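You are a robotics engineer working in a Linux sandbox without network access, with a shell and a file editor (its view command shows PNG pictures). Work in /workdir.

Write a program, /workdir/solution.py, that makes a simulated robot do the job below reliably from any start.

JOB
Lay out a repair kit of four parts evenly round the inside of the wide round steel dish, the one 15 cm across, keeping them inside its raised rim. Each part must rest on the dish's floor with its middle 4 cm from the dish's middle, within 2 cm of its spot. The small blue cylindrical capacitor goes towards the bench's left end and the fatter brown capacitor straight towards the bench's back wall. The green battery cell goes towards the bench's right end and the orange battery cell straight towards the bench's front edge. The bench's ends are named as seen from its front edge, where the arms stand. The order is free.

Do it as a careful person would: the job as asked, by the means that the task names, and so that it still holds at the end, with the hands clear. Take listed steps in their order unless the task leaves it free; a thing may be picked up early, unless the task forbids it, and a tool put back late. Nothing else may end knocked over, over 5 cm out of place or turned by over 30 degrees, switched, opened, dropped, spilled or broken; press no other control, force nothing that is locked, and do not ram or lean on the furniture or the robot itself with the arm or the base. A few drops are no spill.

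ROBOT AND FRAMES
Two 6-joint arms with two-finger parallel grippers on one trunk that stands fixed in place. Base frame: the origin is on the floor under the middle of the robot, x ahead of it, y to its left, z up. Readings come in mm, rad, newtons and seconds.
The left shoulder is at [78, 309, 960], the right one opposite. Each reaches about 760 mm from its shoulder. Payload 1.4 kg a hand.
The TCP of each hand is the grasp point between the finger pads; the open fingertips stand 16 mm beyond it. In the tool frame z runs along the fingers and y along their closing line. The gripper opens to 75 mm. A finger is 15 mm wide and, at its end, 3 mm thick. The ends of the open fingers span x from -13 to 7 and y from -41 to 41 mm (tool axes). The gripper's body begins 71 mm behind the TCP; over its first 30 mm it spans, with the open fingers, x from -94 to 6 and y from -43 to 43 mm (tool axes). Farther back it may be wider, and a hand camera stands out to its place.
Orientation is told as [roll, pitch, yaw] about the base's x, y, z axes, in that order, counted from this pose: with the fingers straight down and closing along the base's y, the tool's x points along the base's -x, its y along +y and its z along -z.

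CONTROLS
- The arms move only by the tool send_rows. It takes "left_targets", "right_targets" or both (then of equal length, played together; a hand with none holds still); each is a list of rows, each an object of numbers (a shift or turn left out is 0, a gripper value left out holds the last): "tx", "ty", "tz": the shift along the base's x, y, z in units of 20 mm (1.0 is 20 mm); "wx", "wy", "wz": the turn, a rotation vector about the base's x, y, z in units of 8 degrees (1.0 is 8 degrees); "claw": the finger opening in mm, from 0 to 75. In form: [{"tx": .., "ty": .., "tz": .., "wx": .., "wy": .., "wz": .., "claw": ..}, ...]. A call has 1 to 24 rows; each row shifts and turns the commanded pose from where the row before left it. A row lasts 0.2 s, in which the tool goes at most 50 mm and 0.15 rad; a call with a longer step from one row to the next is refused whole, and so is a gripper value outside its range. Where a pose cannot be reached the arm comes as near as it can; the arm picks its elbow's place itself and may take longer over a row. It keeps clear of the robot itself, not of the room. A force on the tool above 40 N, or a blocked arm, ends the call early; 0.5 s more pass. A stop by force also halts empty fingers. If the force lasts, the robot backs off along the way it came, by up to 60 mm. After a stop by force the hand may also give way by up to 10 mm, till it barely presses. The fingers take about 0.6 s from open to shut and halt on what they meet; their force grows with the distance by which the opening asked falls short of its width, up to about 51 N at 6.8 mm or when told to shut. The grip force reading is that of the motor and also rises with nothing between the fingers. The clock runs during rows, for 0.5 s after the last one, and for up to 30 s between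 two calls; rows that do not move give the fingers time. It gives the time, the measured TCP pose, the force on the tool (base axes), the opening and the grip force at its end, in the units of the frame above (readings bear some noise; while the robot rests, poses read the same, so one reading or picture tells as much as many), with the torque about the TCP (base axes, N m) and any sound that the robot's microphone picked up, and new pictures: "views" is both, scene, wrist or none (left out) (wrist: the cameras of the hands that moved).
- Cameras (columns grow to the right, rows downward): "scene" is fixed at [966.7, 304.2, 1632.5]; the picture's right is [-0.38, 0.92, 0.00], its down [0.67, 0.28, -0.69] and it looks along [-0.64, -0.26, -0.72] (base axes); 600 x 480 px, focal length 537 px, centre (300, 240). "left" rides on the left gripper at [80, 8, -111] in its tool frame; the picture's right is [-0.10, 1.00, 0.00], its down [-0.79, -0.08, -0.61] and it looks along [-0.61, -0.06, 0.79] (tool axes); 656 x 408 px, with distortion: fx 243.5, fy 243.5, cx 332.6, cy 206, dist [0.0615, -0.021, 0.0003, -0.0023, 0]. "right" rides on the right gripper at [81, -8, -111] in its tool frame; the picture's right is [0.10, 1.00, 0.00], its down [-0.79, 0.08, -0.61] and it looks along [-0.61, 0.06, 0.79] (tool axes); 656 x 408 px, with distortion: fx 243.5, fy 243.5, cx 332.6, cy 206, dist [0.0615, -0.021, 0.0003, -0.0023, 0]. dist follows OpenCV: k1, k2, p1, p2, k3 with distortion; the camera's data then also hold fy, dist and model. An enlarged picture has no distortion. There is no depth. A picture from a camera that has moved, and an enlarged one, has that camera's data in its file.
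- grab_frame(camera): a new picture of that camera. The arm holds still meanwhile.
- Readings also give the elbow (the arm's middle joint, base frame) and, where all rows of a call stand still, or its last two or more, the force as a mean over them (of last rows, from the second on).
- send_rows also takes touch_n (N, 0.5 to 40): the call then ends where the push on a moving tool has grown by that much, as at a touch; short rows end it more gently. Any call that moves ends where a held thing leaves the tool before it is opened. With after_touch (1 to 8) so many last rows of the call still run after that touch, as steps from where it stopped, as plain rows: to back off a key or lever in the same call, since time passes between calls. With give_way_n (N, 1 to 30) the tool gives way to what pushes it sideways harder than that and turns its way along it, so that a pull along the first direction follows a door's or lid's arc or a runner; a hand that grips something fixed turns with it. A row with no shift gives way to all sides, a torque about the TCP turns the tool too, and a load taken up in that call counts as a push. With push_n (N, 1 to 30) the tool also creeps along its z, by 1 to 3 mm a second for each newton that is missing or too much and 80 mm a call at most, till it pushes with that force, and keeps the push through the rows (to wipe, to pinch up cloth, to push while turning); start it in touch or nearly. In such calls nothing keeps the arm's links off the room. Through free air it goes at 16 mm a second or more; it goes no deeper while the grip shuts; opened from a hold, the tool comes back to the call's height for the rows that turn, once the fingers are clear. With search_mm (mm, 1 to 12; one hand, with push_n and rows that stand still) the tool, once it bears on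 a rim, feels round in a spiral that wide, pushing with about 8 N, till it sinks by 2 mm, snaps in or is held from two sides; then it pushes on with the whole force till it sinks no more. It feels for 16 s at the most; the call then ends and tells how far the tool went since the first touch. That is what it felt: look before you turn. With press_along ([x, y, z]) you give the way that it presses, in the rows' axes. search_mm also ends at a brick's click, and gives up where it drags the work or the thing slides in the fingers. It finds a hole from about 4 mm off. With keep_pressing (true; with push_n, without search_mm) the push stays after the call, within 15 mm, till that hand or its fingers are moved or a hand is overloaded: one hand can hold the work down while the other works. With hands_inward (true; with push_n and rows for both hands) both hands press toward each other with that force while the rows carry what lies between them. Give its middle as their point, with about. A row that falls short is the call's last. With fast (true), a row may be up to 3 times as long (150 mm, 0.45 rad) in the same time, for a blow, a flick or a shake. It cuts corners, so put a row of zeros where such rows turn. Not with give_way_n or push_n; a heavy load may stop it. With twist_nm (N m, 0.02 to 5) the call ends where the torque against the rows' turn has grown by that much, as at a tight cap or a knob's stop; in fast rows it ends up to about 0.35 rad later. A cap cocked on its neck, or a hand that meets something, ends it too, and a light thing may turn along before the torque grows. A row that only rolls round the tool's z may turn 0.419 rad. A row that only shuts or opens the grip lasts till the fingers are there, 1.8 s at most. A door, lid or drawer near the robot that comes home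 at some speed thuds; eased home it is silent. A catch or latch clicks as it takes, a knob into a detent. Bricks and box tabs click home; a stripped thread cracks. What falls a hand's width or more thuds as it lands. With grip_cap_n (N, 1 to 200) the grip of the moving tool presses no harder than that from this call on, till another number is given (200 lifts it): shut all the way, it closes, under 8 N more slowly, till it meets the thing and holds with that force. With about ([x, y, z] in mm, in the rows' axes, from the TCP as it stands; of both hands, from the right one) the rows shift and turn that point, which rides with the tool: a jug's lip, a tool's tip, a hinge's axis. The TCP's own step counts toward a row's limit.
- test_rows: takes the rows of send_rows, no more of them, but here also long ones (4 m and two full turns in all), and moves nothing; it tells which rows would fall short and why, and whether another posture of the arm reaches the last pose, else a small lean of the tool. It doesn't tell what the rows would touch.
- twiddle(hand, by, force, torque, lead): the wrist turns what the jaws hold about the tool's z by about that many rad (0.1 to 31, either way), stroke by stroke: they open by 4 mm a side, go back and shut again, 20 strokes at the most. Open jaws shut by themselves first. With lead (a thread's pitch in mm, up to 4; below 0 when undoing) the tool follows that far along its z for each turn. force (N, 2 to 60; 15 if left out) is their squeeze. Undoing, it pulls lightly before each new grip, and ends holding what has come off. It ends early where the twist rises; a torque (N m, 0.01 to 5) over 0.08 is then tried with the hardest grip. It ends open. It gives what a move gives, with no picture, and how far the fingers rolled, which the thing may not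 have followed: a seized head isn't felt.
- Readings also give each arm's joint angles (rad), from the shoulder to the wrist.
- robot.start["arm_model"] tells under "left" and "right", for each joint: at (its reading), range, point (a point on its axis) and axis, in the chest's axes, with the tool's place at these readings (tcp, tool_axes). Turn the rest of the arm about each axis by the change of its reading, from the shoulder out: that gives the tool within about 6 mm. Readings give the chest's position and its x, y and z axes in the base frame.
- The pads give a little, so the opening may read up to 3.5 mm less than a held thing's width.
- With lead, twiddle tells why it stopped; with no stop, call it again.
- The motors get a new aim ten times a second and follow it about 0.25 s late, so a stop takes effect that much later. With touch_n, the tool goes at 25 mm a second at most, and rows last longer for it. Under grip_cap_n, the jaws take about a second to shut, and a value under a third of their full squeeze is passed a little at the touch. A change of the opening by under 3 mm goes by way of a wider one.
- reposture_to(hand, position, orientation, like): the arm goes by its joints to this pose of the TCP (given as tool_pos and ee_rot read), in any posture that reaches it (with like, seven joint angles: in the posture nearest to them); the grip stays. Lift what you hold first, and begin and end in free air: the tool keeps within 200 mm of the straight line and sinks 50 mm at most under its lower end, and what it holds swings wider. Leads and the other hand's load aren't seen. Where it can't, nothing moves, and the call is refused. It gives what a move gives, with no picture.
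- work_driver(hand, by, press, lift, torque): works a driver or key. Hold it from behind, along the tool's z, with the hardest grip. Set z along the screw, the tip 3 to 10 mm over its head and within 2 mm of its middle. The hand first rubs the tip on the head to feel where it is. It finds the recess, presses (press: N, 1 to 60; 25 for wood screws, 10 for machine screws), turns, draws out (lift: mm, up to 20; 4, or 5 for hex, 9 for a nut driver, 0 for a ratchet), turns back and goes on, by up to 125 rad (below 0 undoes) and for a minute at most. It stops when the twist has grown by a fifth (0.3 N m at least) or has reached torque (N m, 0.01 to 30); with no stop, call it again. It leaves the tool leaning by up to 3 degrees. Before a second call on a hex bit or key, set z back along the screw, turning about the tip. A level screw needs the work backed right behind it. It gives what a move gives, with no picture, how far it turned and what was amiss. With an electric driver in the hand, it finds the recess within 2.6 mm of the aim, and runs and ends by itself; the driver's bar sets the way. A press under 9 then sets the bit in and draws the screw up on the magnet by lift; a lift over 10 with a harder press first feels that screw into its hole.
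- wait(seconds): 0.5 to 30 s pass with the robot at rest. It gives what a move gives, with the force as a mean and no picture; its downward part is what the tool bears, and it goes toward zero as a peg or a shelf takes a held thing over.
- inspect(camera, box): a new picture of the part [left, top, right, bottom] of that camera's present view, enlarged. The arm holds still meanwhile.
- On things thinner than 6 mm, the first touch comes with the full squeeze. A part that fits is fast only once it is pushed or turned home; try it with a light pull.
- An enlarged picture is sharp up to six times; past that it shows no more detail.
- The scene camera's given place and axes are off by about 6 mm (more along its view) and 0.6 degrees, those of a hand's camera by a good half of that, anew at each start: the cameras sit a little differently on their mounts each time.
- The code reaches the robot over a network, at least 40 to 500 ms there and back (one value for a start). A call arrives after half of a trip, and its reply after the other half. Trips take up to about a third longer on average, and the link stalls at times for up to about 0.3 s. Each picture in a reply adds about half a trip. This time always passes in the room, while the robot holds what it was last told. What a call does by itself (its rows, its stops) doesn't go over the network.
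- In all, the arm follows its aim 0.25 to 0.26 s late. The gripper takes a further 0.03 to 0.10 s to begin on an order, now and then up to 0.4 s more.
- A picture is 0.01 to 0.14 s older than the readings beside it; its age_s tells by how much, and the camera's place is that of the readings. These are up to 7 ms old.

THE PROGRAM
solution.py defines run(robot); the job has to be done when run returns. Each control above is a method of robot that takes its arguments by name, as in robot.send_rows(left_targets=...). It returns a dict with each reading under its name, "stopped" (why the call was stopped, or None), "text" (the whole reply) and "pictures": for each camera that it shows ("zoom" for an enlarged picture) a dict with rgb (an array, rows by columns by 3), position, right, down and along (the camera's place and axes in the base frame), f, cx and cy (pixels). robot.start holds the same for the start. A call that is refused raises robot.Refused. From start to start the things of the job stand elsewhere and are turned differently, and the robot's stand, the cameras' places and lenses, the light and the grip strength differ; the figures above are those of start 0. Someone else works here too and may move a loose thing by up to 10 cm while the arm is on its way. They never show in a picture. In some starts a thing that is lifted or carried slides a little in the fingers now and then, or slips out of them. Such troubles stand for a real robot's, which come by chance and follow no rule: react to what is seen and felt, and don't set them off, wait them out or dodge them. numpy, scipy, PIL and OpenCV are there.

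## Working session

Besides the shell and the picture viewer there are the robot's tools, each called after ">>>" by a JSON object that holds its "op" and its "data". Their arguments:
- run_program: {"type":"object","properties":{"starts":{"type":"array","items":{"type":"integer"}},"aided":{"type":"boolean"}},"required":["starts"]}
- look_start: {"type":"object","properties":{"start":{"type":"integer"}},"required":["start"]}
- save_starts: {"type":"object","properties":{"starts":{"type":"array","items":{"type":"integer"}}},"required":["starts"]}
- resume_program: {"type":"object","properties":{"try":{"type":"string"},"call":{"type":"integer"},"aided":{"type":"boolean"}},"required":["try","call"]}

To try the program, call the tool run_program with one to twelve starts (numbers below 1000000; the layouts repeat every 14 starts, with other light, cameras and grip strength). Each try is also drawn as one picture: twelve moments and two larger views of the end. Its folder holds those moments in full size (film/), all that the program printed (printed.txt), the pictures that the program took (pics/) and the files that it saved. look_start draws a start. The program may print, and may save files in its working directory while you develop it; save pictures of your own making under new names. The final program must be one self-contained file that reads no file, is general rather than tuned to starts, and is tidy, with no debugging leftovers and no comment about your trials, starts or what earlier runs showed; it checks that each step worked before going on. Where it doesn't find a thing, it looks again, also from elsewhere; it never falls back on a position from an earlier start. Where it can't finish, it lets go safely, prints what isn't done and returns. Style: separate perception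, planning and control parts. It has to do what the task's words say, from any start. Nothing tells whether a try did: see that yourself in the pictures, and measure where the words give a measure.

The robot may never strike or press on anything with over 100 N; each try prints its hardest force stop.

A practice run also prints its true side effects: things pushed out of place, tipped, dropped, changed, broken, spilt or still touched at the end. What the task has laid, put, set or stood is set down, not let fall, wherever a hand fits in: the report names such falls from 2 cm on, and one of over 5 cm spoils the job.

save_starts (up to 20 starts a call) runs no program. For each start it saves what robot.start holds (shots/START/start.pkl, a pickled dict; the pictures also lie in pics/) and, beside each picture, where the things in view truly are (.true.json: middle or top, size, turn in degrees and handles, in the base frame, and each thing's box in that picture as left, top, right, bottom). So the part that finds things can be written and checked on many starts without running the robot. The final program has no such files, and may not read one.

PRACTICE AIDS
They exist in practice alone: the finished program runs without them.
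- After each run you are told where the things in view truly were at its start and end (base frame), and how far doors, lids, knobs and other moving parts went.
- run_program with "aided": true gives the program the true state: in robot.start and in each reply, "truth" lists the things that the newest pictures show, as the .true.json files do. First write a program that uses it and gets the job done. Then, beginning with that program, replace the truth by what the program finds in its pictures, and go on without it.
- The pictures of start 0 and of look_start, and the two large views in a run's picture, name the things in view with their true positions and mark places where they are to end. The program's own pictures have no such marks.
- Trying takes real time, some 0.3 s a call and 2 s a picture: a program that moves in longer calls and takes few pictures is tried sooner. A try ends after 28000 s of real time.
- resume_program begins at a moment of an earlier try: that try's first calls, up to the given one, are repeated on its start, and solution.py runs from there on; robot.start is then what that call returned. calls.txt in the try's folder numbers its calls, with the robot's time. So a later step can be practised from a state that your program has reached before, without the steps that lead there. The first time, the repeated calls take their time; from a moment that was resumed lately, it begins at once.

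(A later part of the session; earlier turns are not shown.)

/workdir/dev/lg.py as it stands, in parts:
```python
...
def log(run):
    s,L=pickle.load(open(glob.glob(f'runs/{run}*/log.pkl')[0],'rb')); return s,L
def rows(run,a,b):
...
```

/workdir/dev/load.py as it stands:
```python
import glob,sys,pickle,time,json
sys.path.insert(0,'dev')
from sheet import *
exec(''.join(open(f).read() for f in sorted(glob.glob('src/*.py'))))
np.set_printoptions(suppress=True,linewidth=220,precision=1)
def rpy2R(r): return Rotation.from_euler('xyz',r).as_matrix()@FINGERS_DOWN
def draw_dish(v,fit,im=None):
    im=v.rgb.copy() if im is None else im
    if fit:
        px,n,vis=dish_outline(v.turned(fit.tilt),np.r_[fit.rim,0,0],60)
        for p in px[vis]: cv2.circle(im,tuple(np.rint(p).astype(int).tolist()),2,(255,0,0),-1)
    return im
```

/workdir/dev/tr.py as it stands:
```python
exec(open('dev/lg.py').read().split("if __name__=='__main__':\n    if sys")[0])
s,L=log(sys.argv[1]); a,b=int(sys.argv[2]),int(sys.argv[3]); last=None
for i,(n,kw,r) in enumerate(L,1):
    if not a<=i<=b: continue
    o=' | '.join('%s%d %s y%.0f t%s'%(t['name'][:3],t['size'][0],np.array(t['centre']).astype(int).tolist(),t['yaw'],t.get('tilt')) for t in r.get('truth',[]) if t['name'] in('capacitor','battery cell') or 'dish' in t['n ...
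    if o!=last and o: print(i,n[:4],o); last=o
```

```bash
cd /workdir && sed -i "s#glob.glob(f'runs/{run}\*/log.pkl')\[0\]#f'runs/{run}/log.pkl'#" dev/lg.py && sed -n '/INJECT/,$p' runs/013_start10/notes.txt | cut -c1-140 | sed -n 1,75p; python dev/tr.py 013_start10 184 340 | cut -c1-210 | awk 'NR%2==1' | head -40
```

```text
184 t311 INJECT dish orange cell
186 t318 TROUBLE the orange cell slipped out of the fingers
186 t318 rise  | left [ 224.2  438.1 1015.3] [-140.    0.   10.] o59.7
187 t320 rise  | right [527.2  19.8 937.3] [-130.  -12.   37.] o0.2
188 t325 travel  | right [ 224.6 -437.  1015.9] [140.  -0.  10.] o0.2
189 t325 find_dish <dish [561.1  33.  883.5] tilt[-0.  0. -0.] s0.97> 
190 t325 find_dish <dish [559.4  33.7 881.1] tilt[ 0.  0. -0.] s0.97> 
191 t325 recognise_part <ora [531.7  24.9 860.2] ax[-0.64, -0.77, -0.0] m1.73 1> 
192 t335 travel  | left [506.6  56.9 990.8] [151.   0.  21.] o59.7
195 t338 find_dish <dish [562.8  20.9 897.1] tilt[-1.5  0.9 -0. ] s0.88> 
199 t342 recognise_part <bro [604.5  25.6 877.7] ax[0.34, -0.94, -0.0] m1.00 1> 
200 t342 recognise_part  
201 t342 recognise_part <gre [562.4 -17.1 877.4] ax[-0.96, -0.27, -0.0] m1.71 1> 
202 t342 recognise_part <ora [535.8  11.5 876.2] ax[0.65, 0.76, 0.0] m1.78 1> 
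202 t342 inspect_dish  blu inf bro 4 gre 4 ora 16
203 t355 travel  | left [ 224.9  437.7 1015. ] [-140.    0.   10.] o59.7
204 t355 survey  blu inf bro 4 gre 4 ora 16
205 t362 travel  | left [515.4  15.  959.4] [-131.   16.   32.] o32.2
208 t364 find_dish <dish [559.9  21.2 894.9] tilt[ 0.1 -0.3 -0. ] s0.82> 
212 t368 recognise_part <ora [532.5  11.9 874. ] ax[-0.66, -0.75, -0.0] m1.62 0> 
212 t368 approach <side 1 lean 32 True <pose [531.7  15.9 886.2] [-132.   15.   32.] o31 c4.4>> 
213 t374 lower  | left [525.1  18.6 913.4] [-131.   15.   32.] o32.2
214 t374 recognise_part <ora [534.9  15.3 874. ] ax[-0.65, -0.76, -0.0] m1.48 1> 
223 t388 touch_down 1.94 8.30 | left [534.7  18.4 888.1] [-131.   15.   32.] o32.2
224 t388 recognise_part <ora [536.6  17.  873.8] ax[0.64, 0.77, 0.0] m1.31 1> 
225 t392 grip  | left [539.   16.2 886. ] [-131.   16.   33.] o13.4
227 t396 lift_off  | left [531.8  22.6 899.8] [-131.   14.   33.] o13.4
228 t397 rise  | left [526.7  26.5 930.6] [-131.   13.   32.] o13.4
230 t404 travel  | left [524.5  17.2 944.8] [110.  -1.  32.] o13.4
233 t406 find_dish <dish [564.8  23.  897.6] tilt[ 0.2  0.6 -0. ] s0.83> 
234 t410 lower  | left [522.2  20.  901.9] [110.   1.  31.] o13.4
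243 t421 touch_down 0.77 8.50 | left [526.6  19.7 890.1] [110.   0.  32.] o13.4
246 t425 release  | left [523.   21.9 887.9] [110.   1.  32.] o24.5
247 t426 lift_off  | left [526.9  19.7 915.8] [110.   0.  32.] o24.5
248 t428 rise  | left [526.5  19.9 944.3] [110.   0.  32.] o24.5
249 t431 travel  | left [503.5  54.6 980.6] [151.   0.  19.] o59.6
252 t433 find_dish <dish [563.4  21.5 897.9] tilt[-0.2 -0.5 -0. ] s0.87> 
256 t437 recognise_part  
257 t437 recognise_part  
258 t437 recognise_part <gre [563.5 -16.9 878.2] ax[-0.97, -0.25, -0.0] m1.67 1> 
259 t437 recognise_part <ora [525.2  22.8 877. ] ax[-0.32, 0.95, 0.0] m1.64 1> 
260 t446 travel  | left [483.3  50.8 991.6] [-175.   -0.   19.] o59.6
263 t449 find_dish <dish [561.8  20.8 896.6] tilt[ 0.1 -0.2 -0. ] s0.88> 
267 t453 recognise_part <bro [598.9  25.7 877.1] ax[0.31, -0.95, -0.0] m1.07 1> 
268 t453 recognise_part <bro [525.4  17.1 876.3] ax[-0.33, 0.94, 0.0] m1.18 1> 
268 t453 inspect_dish  blu inf bro 78 gre 4 ora 5
268 t453 rise  | left [483.3  50.6 992.3] [-175.   -0.   20.] o59.6
268 t453 rise  | right [ 224.6 -437.  1015.9] [140.  -0.  10.] o0.2
269 t460 travel  | left [ 225.4  438.3 1017.6] [-140.   -0.   10.] o59.6
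270 t460 find_dish <dish [561.   33.  883.2] tilt[-0.  0. -0.] s0.96> 
271 t460 find_dish <dish [559.7  33.6 881.3] tilt[ 0.  0. -0.] s0.94> 
271 t460 survey  blu inf bro 78 gre 4 ora 5
273 t471 travel  | left [527.   43.3 957.6] [110.   6.  37.] o28.4
276 t473 find_dish <dish [563.9  20.  895.6] tilt[ 1.1  0.6 -0. ] s0.84> 
280 t477 recognise_part  
281 t477 recognise_part <bro [608.   25.  875.4] ax[0.29, -0.96, -0.0] m1.21 1> 
282 t477 recognise_part  
283 t484 travel  | left [584.   43.2 946. ] [107. -14.  36.] o28.4
286 t486 find_dish <dish [563.4  23.3 900.9] tilt[-0.9  0.8 -0. ] s0.90> 
290 t490 recognise_part <bro [604.9  28.2 880.6] ax[-0.31, 0.95, 0.0] m1.58 0> 
290 t490 approach <side -1 lean 37 True <pose [600.2  35.1 891.7] [108. -12.  37.] o28 c2.5>> 
291 t494 lower  | left [597.1  34.1 927.9] [108. -13.  38.] o28.4
292 t494 recognise_part <bro [604.   29.5 880.6] ax[0.31, -0.95, -0.0] m1.56 0> 
305 t511 touch_down 0.08 8.70 | left [603.   34.1 891.6] [108. -14.  39.] o28.4
306 t511 recognise_part  
307 t515 grip  | left [605.   33.5 890.4] [108. -15.  39.] o15.2
309 t518 lift_off  | left [598.   33.3 905.2] [108. -13.  38.] o15.2
311 t521 rise  | left [589.6  31.1 932.3] [107. -12.  37.] o15.2
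312 t522 travel  | left [586.8  29.9 938. ] [110. -11.  37.] o15.2
315 t525 find_dish <dish [563.6  23.  900.2] tilt[-0.1 -0.1 -0. ] s0.96> 
316 t528 lower  | left [587.8  33.1 913.3] [110. -12.  37.] o15.2
329 t544 touch_down -0.82 8.20 | left [601.3  35.1 890.3] [111. -14.  38.] o15.2
332 t549 release  | left [604.1  34.6 892.7] [111. -15.  39.] o26.1
334 t553 lift_off  | left [596.3  33.  918.6] [110. -13.  37.] o26.1
336 t556 rise  | left [588.2  30.5 943.5] [110. -12.  37.] o26.1
184 grab cap43 [484, 230, 856] y-90 t0 | ste150 [564, 29, 871] y-90 t0 | cap49 [608, 25, 872] y-72 t0 | bat50 [560, -11, 871] y-161 t30 | bat50 [537, 18, 918] y-130 t43
225 send cap43 [484, 230, 856] y-90 t0 | ste150 [564, 29, 871] y-90 t0 | cap49 [608, 25, 872] y-72 t0 | bat50 [560, -11, 871] y-161 t30 | bat50 [538, 12, 871] y-131 t59
227 send cap43 [484, 230, 856] y-90 t0 | ste150 [564, 29, 871] y-90 t0 | cap49 [608, 25, 872] y-72 t0 | bat50 [560, -11, 871] y-161 t30 | bat50 [530, 19, 884] y-131 t61
229 send cap43 [484, 230, 856] y-90 t0 | ste150 [564, 29, 871] y-90 t0 | cap49 [608, 25, 872] y-72 t0 | bat50 [560, -11, 871] y-161 t30 | bat50 [519, 30, 927] y112 t74
232 wait cap43 [484, 230, 856] y-90 t0 | ste150 [564, 29, 871] y-90 t0 | cap49 [608, 25, 872] y-72 t0 | bat50 [560, -11, 871] y-161 t30 | bat50 [520, 30, 926] y111 t75
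235 send cap43 [484, 230, 856] y-90 t0 | ste150 [564, 29, 871] y-90 t0 | cap49 [608, 25, 872] y-72 t0 | bat50 [560, -11, 871] y-161 t30 | bat50 [519, 35, 883] y111 t73
237 send cap43 [484, 230, 856] y-90 t0 | ste150 [564, 29, 871] y-90 t0 | cap49 [608, 25, 872] y-72 t0 | bat50 [560, -11, 871] y-161 t30 | bat50 [520, 35, 880] y111 t74
239 send cap43 [484, 230, 856] y-90 t0 | ste150 [564, 29, 871] y-90 t0 | cap49 [608, 25, 872] y-72 t0 | bat50 [560, -11, 871] y-161 t30 | bat50 [522, 34, 873] y111 t74
241 send cap43 [484, 230, 856] y-90 t0 | ste150 [564, 29, 871] y-90 t0 | cap49 [608, 25, 872] y-72 t0 | bat50 [560, -11, 871] y-161 t30 | bat50 [523, 34, 872] y111 t74
245 send cap43 [484, 230, 856] y-90 t0 | ste150 [564, 29, 871] y-90 t0 | cap49 [608, 25, 872] y-72 t0 | bat50 [560, -11, 871] y-161 t30 | bat50 [523, 33, 871] y111 t60
308 send cap43 [484, 230, 856] y-90 t0 | ste150 [564, 29, 871] y-90 t0 | cap49 [606, 28, 875] y-70 t2 | bat50 [560, -11, 871] y-161 t30 | bat50 [523, 33, 871] y111 t60
310 send cap43 [484, 230, 856] y-90 t0 | ste150 [564, 29, 871] y-90 t0 | cap49 [598, 26, 903] y-71 t3 | bat50 [560, -11, 871] y-161 t30 | bat50 [523, 33, 871] y111 t60
312 send cap43 [484, 230, 856] y-90 t0 | ste150 [564, 29, 871] y-90 t0 | cap49 [594, 25, 918] y-68 t4 | bat50 [560, -11, 871] y-161 t30 | bat50 [523, 33, 871] y111 t60
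317 send cap43 [484, 230, 856] y-90 t0 | ste150 [564, 29, 871] y-90 t0 | cap49 [596, 26, 893] y-68 t3 | bat50 [560, -11, 871] y-161 t30 | bat50 [523, 33, 871] y111 t60
319 send cap43 [484, 230, 856] y-90 t0 | ste150 [564, 29, 871] y-90 t0 | cap49 [598, 28, 885] y-68 t3 | bat50 [560, -11, 871] y-161 t30 | bat50 [523, 33, 871] y111 t60
322 send cap43 [484, 230, 856] y-90 t0 | ste150 [564, 29, 871] y-90 t0 | cap49 [599, 29, 880] y-68 t3 | bat50 [560, -11, 871] y-161 t30 | bat50 [523, 33, 871] y111 t60
324 send cap43 [484, 230, 856] y-90 t0 | ste150 [564, 29, 871] y-90 t0 | cap49 [602, 29, 878] y-68 t2 | bat50 [560, -11, 871] y-161 t30 | bat50 [523, 33, 871] y111 t60
326 send cap43 [484, 230, 856] y-90 t0 | ste150 [564, 29, 871] y-90 t0 | cap49 [602, 29, 872] y-68 t2 | bat50 [560, -11, 871] y-161 t30 | bat50 [523, 33, 871] y111 t60
328 send cap43 [484, 230, 856] y-90 t0 | ste150 [564, 29, 871] y-90 t0 | cap49 [606, 28, 872] y-68 t1 | bat50 [560, -11, 871] y-161 t30 | bat50 [523, 33, 871] y111 t60
331 send cap43 [484, 230, 856] y-90 t0 | ste150 [564, 29, 871] y-90 t0 | cap49 [610, 29, 872] y-64 t0 | bat50 [560, -11, 871] y-161 t30 | bat50 [523, 33, 871] y111 t60
333 send cap43 [484, 230, 856] y-90 t0 | ste150 [564, 29, 871] y-90 t0 | cap49 [609, 29, 872] y-64 t0 | bat50 [560, -11, 871] y-161 t30 | bat50 [523, 33, 871] y111 t60
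```

```bash
cd /workdir; ls; ls dev src runs; wc src/*; cat dev/build.sh
```

```text
data
dev
pics
runs
shots
solution.py
src
start0
dev:
a.png
an1.py
an10.py
an11.py
an12.py
an13.py
an14.py
an15.py
an16.py
an17.py
an18.py
an19.py
an2.py
an20.py
an21.py
an22.py
an23.py
an24.py
an25.py
an26.py
an27.py
an28.py
an29.py
an3.py
an30.py
an31.py
an32.py
an33.py
an34.py
an35.py
an36.py
an37.py
an38.py
an39.py
an4.py
an40.py
an5.py
an6.py
an7.py
an8.py
an9.py
b.png
build.sh
data.py
dv.py
e1.py
e2.py
e3.py
e4.py
ed.py
fr.py
fr2.py
hook.py
inj.sh
inject.py
kin.py
lg.py
lib0.py
load.py
ls.py
m_scene0.png
m_scene1.png
m_scene2.png
mont.py
p0.py
pl1.py
pl2.py
pl3.py
pl4.py
pv.py
reach.py
replay.py
res.py
rp.py
sheet.py
src_v1
tr.py
v1.py

runs:
002_start1
003_start2
004_start1
004_start3
005_start0
005_start10
005_start4
005_start6
005_start9
006_start0
007_start0
007_start1
007_start2
008_start1
008_start7
008_start9
009_start5
009_start7
009_start8
009_start9
010_start11
010_start12
010_start13
010_start3
010_start8
010_start9
011_start20
011_start21
011_start22
011_start24
011_start26
011_start28
011_start29
011_start30
012_start11
012_start3
012_start4
012_start5
012_start6
012_start8
013_start1
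013_start10
013_start11
013_start13
013_start2
013_start6

src:
a_head.py
b_view.py
c_dish.py
d_part.py
e_plan.py
f_control.py
g_job.py
   94   487  3432 src/a_head.py
  117   603  5508 src/b_view.py
   84   570  4412 src/c_dish.py
  231  1544 11982 src/d_part.py
  253  1728 13412 src/e_plan.py
  312  1814 15358 src/f_control.py
  382  1861 18044 src/g_job.py
 1473  8607 72148 total
#!/bin/bash
cd /workdir
if [ "$1" = final ]; then cat src/*.py > solution.py; else cat src/*.py dev/hook.py > solution.py; fi
python -c "import ast;ast.parse(open('solution.py').read())" && wc -l solution.py
```

```bash
cd /workdir; cat src/a_head.py src/b_view.py src/c_dish.py
```

```text
"""Lays out a repair kit of four parts round the inside of the wide steel dish.

The scene camera gives a first survey. Each part is then picked up and set down
under the eye of the hand's own camera, and heights are found by a light touch.
Lengths are in mm, angles in rad unless a name says degrees.
"""
import copy
from collections import Counter
from dataclasses import dataclass, replace

import cv2
import numpy as np
from scipy.ndimage import map_coordinates
from scipy.optimize import least_squares
from scipy.spatial.transform import Rotation

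UP = np.array([0.0, 0.0, 1.0])
FINGERS_DOWN = np.diag([-1.0, 1.0, -1.0])

# The bench top's likely height, how far off that may be, and the stretch of it that is searched.
BENCH_Z, BENCH_Z_SPREAD = 850.0, 40.0
WORK_X, WORK_Y = (280.0, 760.0), (-600.0, 600.0)

# The dish, told from the middle of its rim.
RIM_RADIUS, RIM_INNER_RADIUS, RIM_HEIGHT = 75.0, 70.0, 42.0
FLOOR_RADIUS, FLOOR_DEPTH = 62.5, 28.0
SPOT_RADIUS = 40.0

# A finger in the tool frame: its tip's corner on the camera's side and, by height
# above the tip, how thick it is and where its back edge lies.
TIP = np.array([7.0, 0.0, 16.0])
FINGER_HEIGHT = np.array([0.0, 18.0, 27.0, 55.0, 78.0])
FINGER_THICKNESS = np.array([2.0, 5.5, 7.2, 17.5, 25.0])
FINGER_BACK = np.array([-7.0, -25.0, -32.0, -55.0, -92.0])
TIP_UNSEEN = 2.0    # so much of a finger's reach doesn't show in a picture


@dataclass(frozen=True)
class Kind:
    """A part of the kit: a coloured cylinder with a tail of wire leads or a white band."""
    name: str
    hues: tuple      # degrees, in the opponent colour plane
    radius: float
    sleeve: float    # length of the coloured cylinder
    tail: float      # length of what sticks out beyond it
    leads: bool
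    spot: float      # heading of its spot from the dish's middle


KIT = (
    Kind("blue capacitor", (-153, -122), 6.25, 25.0, 18.0, True, np.pi / 2),
    Kind("brown capacitor", (6, 27), 7.75, 31.0, 18.0, True, 0.0),
    Kind("green cell", (126, 158), 7.1, 42.0, 8.0, False, -np.pi / 2),
    Kind("orange cell", (26, 70), 7.1, 42.0, 8.0, False, np.pi),
)


def turn(vector):
    """The rotation matrix (or stack of them) of a rotation vector."""
    return Rotation.from_rotvec(vector).as_matrix()


def turn_between(start, end):
    """The rotation vector that takes one orientation to another."""
    return Rotation.from_matrix(end @ start.T).as_rotvec()


def unit(vector):
    return vector / np.maximum(np.linalg.norm(vector, axis=-1, keepdims=True), 1e-9)


def heading(angle):
    """The level unit vector at this angle from the base's x."""
    angle = np.asarray(angle, float)
    return np.stack([np.cos(angle), np.sin(angle), np.zeros_like(angle)], -1)


def wrap(angle):
    return (angle + np.pi) % (2 * np.pi) - np.pi


def grid(*axes):
    """All combinations of the given values, one to a row."""
    return np.stack(np.meshgrid(*axes, indexing="ij"), -1).reshape(-1, len(axes))


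def finger_edges(opening, heights):
    """Tool-frame points up the fingers' outer edges, as [finger, front or back edge, height, xyz]."""
    heights = np.asarray(heights, float)
    outer = opening / 2 + np.interp(heights, FINGER_HEIGHT, FINGER_THICKNESS)
    front, back = np.full_like(heights, TIP[0]), np.interp(heights, FINGER_HEIGHT, FINGER_BACK)
    return np.array([[np.stack([x, side * outer, TIP[2] - heights], -1) for x in (front, back)] for side in (-1, 1)])


# ---------------------------------------------------------------------------
# Perception
# ---------------------------------------------------------------------------

class View:
    """A picture as an ideal pinhole camera placed in the base frame."""

    def __init__(self, picture):
        self.f = float(picture["f"])
        self.centre = np.array([picture["cx"], picture["cy"]], float) - 0.5
        self.rgb = np.ascontiguousarray(picture["rgb"])
        self.size = np.array(self.rgb.shape[1::-1])
        self.hidden = np.zeros(self.rgb.shape[:2], np.uint8)
        if picture.get("dist") is not None:
            ideal = np.array([[self.f, 0, self.centre[0]], [0, self.f, self.centre[1]], [0, 0, 1]])
            real = ideal.copy()
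            real[1, 1] = picture.get("fy", self.f)
            source = cv2.initUndistortRectifyMap(real, np.array(picture["dist"], float), None, ideal,
                                                 self.size.tolist(), cv2.CV_32FC1)
            self.rgb = cv2.remap(self.rgb, *source, cv2.INTER_CUBIC, borderMode=cv2.BORDER_REPLICATE)
            self.hidden = cv2.remap(self.hidden, *source, cv2.INTER_NEAREST, borderValue=1)
        self.origin = np.array(picture["position"], float)
        self.axes = np.array([picture["right"], picture["down"], picture["along"]], float)
        self.pivot = self.origin

    def turned(self, vector):
        """The same picture with the camera turned about its pivot, the TCP of its hand."""
        view, matrix = copy.copy(self), turn(vector)
        view.origin = self.pivot + matrix @ (self.origin - self.pivot)
        view.axes = self.axes @ matrix.T
        return view

    def depth(self, points):
        return (points - self.origin) @ self.axes[2]

    def project(self, points):
        local = (points - self.origin) @ self.axes.T
        return self.centre + self.f * local[..., :2] / np.maximum(local[..., 2:], 1.0)

    def rays(self, pixels):
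        flat = (np.asarray(pixels, float) - self.centre) / self.f
        return flat @ self.axes[:2] + self.axes[2]

    def on_plane(self, pixels, z):
        """Where the pixels' rays meet the level plane at this height."""
        rays = self.rays(pixels)
        return self.origin + rays * (z - self.origin[2]) / np.minimum(rays[..., 2:], -1e-3)

    def index(self, pixels):
        """Row and column of the nearest pixels, held inside the picture."""
        whole = np.clip(np.rint(pixels), 0, self.size - 1).astype(int)
        return whole[..., 1], whole[..., 0]

    def shows(self, pixels, margin=2):
        inside = np.all((pixels >= margin) & (pixels < self.size - margin), -1)
        return inside & (self.hidden[self.index(pixels)] == 0)

    def hide(self, points, margin=3):
        """Marks what the convex body with these corners covers as not to be trusted."""
        hull = cv2.convexHull(np.clip(self.project(points), -9000, 9000).astype(np.int32))
        cv2.fillConvexPoly(self.hidden, hull, 1)
        cv2.polylines(self.hidden, [hull], True, 1, 2 * margin)

    def detail(self, fine=0.7, coarse=2.5):
        """Brightness without its slow changes, so that sharp edges count and soft highlights don't."""
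        grey = np.log(cv2.cvtColor(self.rgb, cv2.COLOR_RGB2GRAY).astype(np.float32) + 50.0)
        return cv2.GaussianBlur(grey, (0, 0), fine) - cv2.GaussianBlur(grey, (0, 0), coarse)


def stands_still(earlier, later):
    """Whether two pictures of one camera show things in the same places."""
    return np.mean(np.abs(earlier.detail(1.2, 4.0) - later.detail(1.2, 4.0)) > 0.08) < 0.02


def sample(image, pixels):
    return map_coordinates(image, [pixels[..., 1], pixels[..., 0]], order=1, mode="nearest")


EDGE_BINS = 8


def edge_responses(view, tolerance):
    """For each direction, how strongly a clean edge of it runs within tolerance of each pixel."""
    grey = view.detail()
    gx, gy = cv2.Sobel(grey, -1, 1, 0) / 8, cv2.Sobel(grey, -1, 0, 1) / 8
    strength, angle = np.tanh(np.hypot(gx, gy) / 0.025), np.arctan2(gy, gx)
    disc = cv2.getStructuringElement(cv2.MORPH_ELLIPSE, (2 * tolerance + 1,) * 2)
    maps = np.array([cv2.dilate(strength * np.cos(angle - k * np.pi / EDGE_BINS) ** 8, disc)
                     for k in range(EDGE_BINS)], np.float32)
    maps -= 0.7 * np.roll(maps, EDGE_BINS // 2, 0)
    maps[:, view.hidden > 0] = 0.25
    maps[:, [0, -1], :] = maps[:, :, [0, -1]] = 0.25
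    return maps


def edge_strength(view, responses, pixels, along):
    """How strongly an edge runs through these pixels in these directions."""
    bins = np.rint(np.arctan2(along[..., 0], -along[..., 1]) * EDGE_BINS / np.pi).astype(int)
    return responses[(bins % EDGE_BINS, *view.index(pixels))]


def best_poses(rate, poses, count):
    """So many of the poses that rate highest, the best first."""
    scores = np.concatenate([rate(batch) for batch in np.array_split(poses, len(poses) // 3000 + 1)])
    return poses[np.argsort(-scores)[:count]]


def narrow_down(rate, poses, pitch, lowest=-np.inf, highest=np.inf):
    """Tries poses ever nearer to the best ones from a grid of this pitch; returns the best few."""
    random = np.random.default_rng(0)
    for width, keep in ((0.5, 80), (0.4, 50), (0.3, 30), (0.2, 20), (0.15, 12)):
        trials = np.repeat(poses, 800 * len(pitch) // len(poses), 0)
        trials = np.clip(trials + width * pitch * random.normal(size=trials.shape), lowest, highest)
        poses = best_poses(rate, np.vstack([poses, trials]), keep)
    return poses


@dataclass
class DishFit:
    rim: np.ndarray      # the middle of the rim, once the camera is turned by tilt
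    tilt: np.ndarray     # the turn of the camera that makes the dish level
    support: float       # the share of the visible outline that lies on an edge


def dish_outline(view, poses, count):
    """Pixels, directions and visibility of the rim (first) and of the ring round the floor.

    A pose is the rim's middle and the dish's apparent turn about x and y.
    """
    middles = poses[..., None, :3]
    axes = np.swapaxes(turn(np.concatenate([poses[..., 3:], 0 * poses[..., :1]], -1)), -1, -2)
    spokes, normal = heading(np.linspace(0, 2 * np.pi, count, endpoint=False)) @ axes, axes[..., 2:, :]
    ring = middles + FLOOR_RADIUS * spokes - FLOOR_DEPTH * normal
    pixels = view.project(np.stack([middles + RIM_RADIUS * spokes, ring], -3))
    along = np.roll(pixels, -1, -2) - np.roll(pixels, 1, -2)
    sight = view.origin - ring
    through = ring + sight * FLOOR_DEPTH / np.maximum(np.sum(sight * normal, -1, keepdims=True), 1.0)
    open_to_view = np.linalg.norm(through - middles, axis=-1) < RIM_INNER_RADIUS - 2
    return pixels, along, np.stack([np.ones_like(open_to_view), open_to_view], -2)


def dish_scorer(view, tolerance):
    """A function that rates poses of the dish by the edges under its outline."""
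    responses = edge_responses(view, tolerance)

    def rate(poses):
        pixels, along, visible = dish_outline(view, poses, 40)
        return (edge_strength(view, responses, pixels, along) * visible).sum((1, 2)) / visible.sum((1, 2))

    return rate


def refine_dish(view, pose, tilt_spread):
    """Pulls the dish's outline onto the nearest edges."""
    grey = view.detail()
    scale = view.f / np.linalg.norm(pose[:3] - view.origin)
    for reach in np.maximum(np.array([3.5, 2.5, 2.0, 1.5]) * scale, 2.5):
        pixels, along, visible = dish_outline(view, pose, 120)
        outward = unit(along[..., ::-1] * [-1, 1])
        steps = np.arange(-reach, reach + 0.01, 0.25)
        profiles = sample(grey, pixels[..., None, :] + steps[:, None] * outward[..., None, :])
        slopes = np.gradient(profiles, 0.25, axis=-1)
        # The rim ends in a bright lip; the ring may be lighter or darker than the wall.
        slopes = np.stack([np.maximum(-slopes[0], 0.4 * slopes[0]), np.abs(slopes[1])])
        best = np.argmax(slopes * (1 - 0.5 * (steps / reach) ** 2), -1)
        edges = pixels + steps[best][..., None] * outward
        seen = visible & view.shows(pixels)
        clear = seen & (np.take_along_axis(slopes, best[..., None], -1)[..., 0] > 0.008)
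        if seen[0].sum() < 50 or clear[0].sum() < 30:
            return None
        weights = clear * np.array([[1.0], [0.6]])

        def misses(values):
            return np.sum((dish_outline(view, values, 120)[0] - edges) * outward, -1)

        pose = least_squares(lambda values: np.r_[(misses(values) * weights).ravel(), values[3:] / tilt_spread],
                             pose, loss="soft_l1", f_scale=0.5, x_scale=[1, 1, 1, 0.01, 0.01], max_nfev=15).x
    on_edge = clear & (np.abs(misses(pose)) < max(0.9, 0.7 * scale))
    support = (on_edge[0].sum() + 0.5 * on_edge[1].sum()) / (seen[0].sum() + 0.5 * seen[1].sum())
    tilt = -np.r_[pose[3:], 0.0]
    return DishFit(view.pivot + turn(tilt) @ (pose[:3] - view.pivot), tilt, support)


def find_dish(view, guess, spread, tilt_spread):
    """The best fit of the dish within spread (x, y, z) of the guess, or None."""
    scale = view.f / np.linalg.norm(guess - view.origin)
    step = max(5.0, 3.0 / scale)
    pitch = np.array([step, step, 1.6 * step, np.radians(4), np.radians(4)])
    limits = np.r_[spread, tilt_spread, tilt_spread]
    middle = np.r_[guess, 0.0, 0.0]
    poses = middle + grid(*[p * np.arange(-(half // p), half // p + 1) for p, half in zip(pitch, limits)])
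    poses = poses[(view.depth(poses[:, :3]) > 40) & view.shows(view.project(poses[:, :3]), margin=-60)]
    if not len(poses):
        return None
    tolerance = int(np.clip(0.5 * step * scale, 2, 5))
    poses = best_poses(dish_scorer(view, tolerance), poses, 150)
    poses = narrow_down(dish_scorer(view, (tolerance + 1) // 2), poses, pitch, middle - limits, middle + limits)
    fits = [refine_dish(view, pose, max(tilt_spread, 1e-4)) for pose in poses[::4]]
    return max(filter(None, fits), key=lambda fit: fit.support, default=None)
```

```bash
cd /workdir; cat src/d_part.py
```

```text
RISE_DOUBT = (-8.5, 1.5)    # errors of height that a part's size in a picture can't tell from none


@dataclass
class Part:
    """Where a part lies."""
    kind: Kind
    centre: np.ndarray          # of the coloured cylinder
    axis: np.ndarray            # points to the tail
    tail_sure: bool = False
    match: float = 0.0          # how well the picture bore it out, up to 2
    nearer: np.ndarray = 0.0    # the shift along the line of sight that its size in the picture calls for

    @property
    def middle(self):
        """Its middle: that of its length, or with thin leads nearer that of its body."""
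        share = 0.35 if self.kind.leads else 0.5
        return self.centre + self.axis * self.kind.tail * share * self.tail_sure

    def shifted(self, offset):
        return replace(self, centre=self.centre + offset)

    def lies_like(self, other, distance, angle):
        """Whether it is within this distance and angle of another sighting, whichever way round."""
        return np.linalg.norm(self.centre - other.centre) < distance and abs(self.axis @ other.axis) > np.cos(angle)

    def facing_like(self, other):
        """The part with its tail at the end where another sighting has it."""
        return replace(self, axis=self.axis * np.sign(self.axis @ other.axis), tail_sure=other.tail_sure)

    def turn_from(self, axis):
        """The least turn about the vertical from this axis to its own."""
        return np.arctan(np.cross(axis, self.axis)[2] / (axis @ self.axis))

    def spine(self, count=9):
        """Points along its axis from end to end, and its radius at each."""
        kind = self.kind
        along = np.linspace(-kind.sleeve / 2, kind.sleeve / 2 + kind.tail, count)
        radii = np.where(kind.leads & (along > kind.sleeve / 2 + 2), 4.0, kind.radius)
        return self.centre + np.outer(along, self.axis), radii

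    def distance(self, points):
        """How far points are from it; where its tail isn't known, both ends count as half of one."""
        kind = self.kind
        relative = points - self.centre - self.axis * kind.tail / 2 * self.tail_sure
        along = relative @ self.axis
        beyond = np.abs(along) - (kind.sleeve + kind.tail) / 2
        aside = np.sqrt(np.maximum(np.sum(relative ** 2, -1) - along ** 2, 0)) - kind.radius
        return np.hypot(np.maximum(beyond, 0), np.maximum(aside, 0)) + np.minimum(np.maximum(beyond, aside), 0)


def colour_match(view, kind, slack=0.0):
    """From 0 to 1, how clearly each pixel has the part's hue once the picture's colour cast is taken out."""
    smooth = cv2.GaussianBlur(view.rgb.astype(np.float32), (0, 0), 0.7)
    red, green, blue = np.moveaxis(np.log(smooth + 12.0), -1, 0)
    tinted = np.stack([red - (green + blue) / 2, 0.866 * (green - blue)], -1)
    chroma = tinted - np.median(tinted[::3, ::3].reshape(-1, 2), 0)
    hue = np.degrees(np.arctan2(chroma[..., 1], chroma[..., 0]))
    needed = np.interp(smooth.max(-1), [130, 220], [0.24, 0.11])    # glare pales a colour
    strength = np.minimum(np.linalg.norm(chroma, axis=-1) / needed, np.linalg.norm(tinted, axis=-1) / 0.11)
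    low, high = kind.hues[0] - slack, kind.hues[1] + slack
    return np.interp(strength, [0.4, 1.0], [0, 1]) * np.interp(hue, [low - 4, low, high, high + 4], [0, 1, 1, 0])


def colour_blobs(view, kind, scale):
    """Pixel lists of the patches of the part's hue, joined across narrow print and across wide highlights."""
    mask = (colour_match(view, kind) > 0.99).astype(np.uint8)
    blobs = {}
    for share in (0.3, 0.65):
        gap = 2 * int(np.clip(share * kind.radius * scale, 1, 30)) + 1
        joined = cv2.morphologyEx(mask, cv2.MORPH_CLOSE, cv2.getStructuringElement(cv2.MORPH_ELLIPSE, (gap, gap)))
        _, labels, stats, _ = cv2.connectedComponentsWithStats(joined)
        for label, (*box, area) in enumerate(stats):
            if label and area >= 8:
                blobs[tuple(box)] = np.argwhere(labels == label)[:, ::-1].astype(float)
    return list(blobs.values())


def on_bench(place):
    return WORK_X[0] < place[0] < WORK_X[1] and WORK_Y[0] < place[1] < WORK_Y[1]


def in_dish(place, rim):
    return np.linalg.norm((place - rim)[:2]) < RIM_INNER_RADIUS - 3


def lying_place(view, pixel, kind, rim):
    """Where the centre of a part seen at this pixel is, lying on the dish's floor or else on the bench."""
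    place = view.on_plane(pixel, rim[2] - FLOOR_DEPTH + kind.radius)
    if in_dish(place, rim):
        return place
    return view.on_plane(pixel, rim[2] - RIM_HEIGHT + kind.radius)


def sightings(view, kind, rim, near, radius):
    """The places within radius of a point where a blob might be the part, the likeliest first."""
    edges = np.abs(view.detail()) > 0.06
    found = []
    for blob in colour_blobs(view, kind, view.f / max(view.depth(near), 80.0)):
        place = lying_place(view, blob.mean(0), kind, rim)
        distance = np.linalg.norm((place - near)[:2])
        if distance > radius or view.depth(place) < 40 or not on_bench(place):
            continue
        fill = len(blob) / (2 * kind.radius * kind.sleeve * (view.f / view.depth(place)) ** 2)
        if 0.06 < fill < 2.8:
            around = view.project(place + 32 * heading(np.linspace(0, 2 * np.pi, 80)))
            found.append((abs(np.log(fill / 0.9)) + 6 * edges[view.index(around)].mean() + distance / radius, place))
    places = []
    for _, place in sorted(found, key=lambda entry: entry[0]):
        if all(np.linalg.norm(place - other) > 15 for other in places):
            places.append(place)
    return places


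def part_pixels(view, centres, axes, spots):
    """Pixels of spots on parts. A spot is told along the axis, round it from the camera's side, and out from it."""
    sight = view.origin - centres
    facing = unit(sight - axes * np.sum(sight * axes, -1, keepdims=True))
    along, angle, out = spots.T
    local = np.stack([along, out * np.cos(angle), out * np.sin(angle)], -1)
    return view.project(centres[..., None, :] + local @ np.stack([axes, facing, np.cross(axes, facing)], -2))


def sleeve_spots(kind):
    """Spots spread over the side of the sleeve that faces the camera."""
    return grid(np.linspace(-0.45, 0.45, 7) * kind.sleeve, [-1.0, -0.5, 0.5, 1.0], [kind.radius])


def sleeve_scorer(view, kind, colour, band, tolerance):
    """A function that rates places of the sleeve by the edges round it and by its colour in it but not beside it.

    A white band of this length lies at the end towards the camera, or below 0 at the far end.
    """
    responses, half, radius = edge_responses(view, tolerance), kind.sleeve / 2, kind.radius
    far, near, arc = min(-half, band - half), max(half, band + half), np.linspace(-1.2, 1.2, 8)
    sides = grid(np.linspace(far + 2, near - 2, 9), [-np.pi / 2, np.pi / 2], [radius])
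    rings = np.vstack([grid(np.unique([far, -half, half, near]), arc, [radius]), grid([near], np.pi + arc, [radius])])
    outline = np.vstack([sides, rings, sides + [0.5, 0, 0], rings + [0, 0.1, 0]])
    inside = sleeve_spots(kind)
    beside = np.vstack([sides + [0, 0, 2.0], grid([-half - 4], [-0.7, 0.0, 0.7], [radius]),
                        grid([half + 4], np.pi * (band <= 0) + np.array([-0.7, 0.0, 0.7]), [radius])])

    def rate(centres, axes):
        axes = axes * np.sign(np.sum((view.origin - centres) * axes, -1, keepdims=True))
        pixels, onward = np.split(part_pixels(view, centres, axes, outline), 2, -2)
        edges = edge_strength(view, responses, pixels, onward - pixels).mean(-1)
        within, without = (colour[view.index(part_pixels(view, centres, axes, spots))].mean(-1)
                           for spots in (inside, beside))
        return edges, within - without

    return rate


def tail_evidence(view, kind, centre, axis):
    """How much the picture looks like leads or a white band beyond this end of the sleeve."""
    end = centre + axis * kind.sleeve / 2
    if kind.leads:
        spots = grid(np.linspace(7, 12, 6), [np.pi / 2], np.linspace(-6, 6, 61))
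        return 8 * np.median(sample(view.detail(), part_pixels(view, end, axis, spots)).reshape(6, -1).max(1))
    spots = grid(np.linspace(2, 5, 4), np.linspace(-0.8, 0.8, 7), [kind.radius])
    return 2 * np.log(np.median(sample(view.rgb.min(-1).astype(float), part_pixels(view, end, axis, spots))) + 20)


def recognise_part(view, kind, near):
    """The part as an enlarged picture shows it, lying level near a point and at its height; or None."""
    colour, scale = colour_match(view, kind), view.f / view.depth(near)

    def placed(poses):
        """A pose is a level shift from the point, a heading, and a rise along the line of sight."""
        level = near + poses[..., :3] * [1, 1, 0]
        return level + (view.origin - level) * poses[..., 3:] / (view.origin - near)[2], heading(poses[..., 2])

    def search(band):
        coarse, fine = (sleeve_scorer(view, kind, colour, band, max(int(mm * scale), 1)) for mm in (1.0, 0.45))
        pitch, limits = np.array([2.0, 2.0, np.pi / 24, 12.0]), np.array([30.0, 30.0, np.inf, 22.0])
        poses = pitch * grid(np.arange(-9, 10), np.arange(-9, 10), np.arange(24), [0])
        poses = best_poses(lambda trials: sum(coarse(*placed(trials))), poses, 100)
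        poses = narrow_down(lambda trials: sum(fine(*placed(trials))), poses, pitch, -limits, limits)
        return *fine(*placed(poses[0])), np.r_[poses[0, :3], poses[:, 3].mean()]

    edges, tint, pose = max(map(search, [0.0] if kind.leads else [kind.tail, -kind.tail]),
                            key=lambda fit: fit[0] + fit[1])
    centre, axis = placed(pose)
    sleeve = view.index(part_pixels(view, centre, axis, sleeve_spots(kind)))
    off_hue = np.mean((colour_match(view, kind, 45.0) - colour)[sleeve])
    if edges < 0.42 or tint < 0.33 or edges + tint < 1.0 or off_hue > 0.26:
        return None
    lead = tail_evidence(view, kind, centre, axis) - tail_evidence(view, kind, centre, -axis)
    level = near + pose[:3] * [1, 1, 0]
    rise = pose[3] - np.clip(pose[3], *RISE_DOUBT)
    return Part(kind, level, axis if lead > 0 else -axis, bool(abs(lead) > 0.5), float(edges + tint),
                rise * (view.origin - level) / (view.origin - level)[2])


def bare_places(view, places, radius):
    """Those of the places round which the picture shows plain bench."""
    pixels = view.project(places[:, None] + (np.linspace(0.1, 1, 16)[:, None, None] * radius
                                            * heading(np.linspace(0, 2 * np.pi, 60))).reshape(-1, 3))
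    busy = (np.abs(view.detail()) > 0.06)[view.index(pixels)] | ~view.shows(pixels)
    return places[busy.mean(1) < 0.005]


def find_camera_shift(view, tcp, axes, opening):
    """How far the hand's camera sits from its given place (tool frame), by the fingers' outline.

    Also returns the share of the outline at which the finger stands out from what lies behind.
    """
    heights = np.linspace(1.5, 36, 24)
    sides = finger_edges(opening, heights)[:, 0]
    ends = finger_edges(opening - 1.2, np.zeros(6))[:, 0]
    points = np.concatenate([sides, ends], 1) - TIP_UNSEEN * UP
    outward = np.zeros_like(points)
    outward[:, :len(heights), 1] = [[-0.5], [0.5]]
    outward[:, len(heights):, 2] = 1.0
    grey = np.log(cv2.GaussianBlur(view.rgb.mean(-1, dtype=np.float32), (0, 0), 1.0) + 10.0)

    def contrast(shifts, gap):
        outside, inside = (
            grey[view.index(view.project(tcp + ((points + way * gap * outward).reshape(-1, 3) - shifts[:, None]) @ axes.T))]
            for way in (1, -1))
        darker = np.tanh((outside - inside) / 0.25)
        return np.maximum(darker, -0.5 * darker)

    shift = np.zeros(3)
    for half, step, gap in ((10.0, 0.8, 1.5), (1.6, 0.2, 0.7)):
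        steps = np.arange(-half, half + 0.01, step)
        trials = shift + grid(steps, steps, steps)
        shift = trials[np.argmax(contrast(trials, gap).mean(1))]
    return shift, float(np.mean(contrast(shift[None], 1.0) > 0.3))
```

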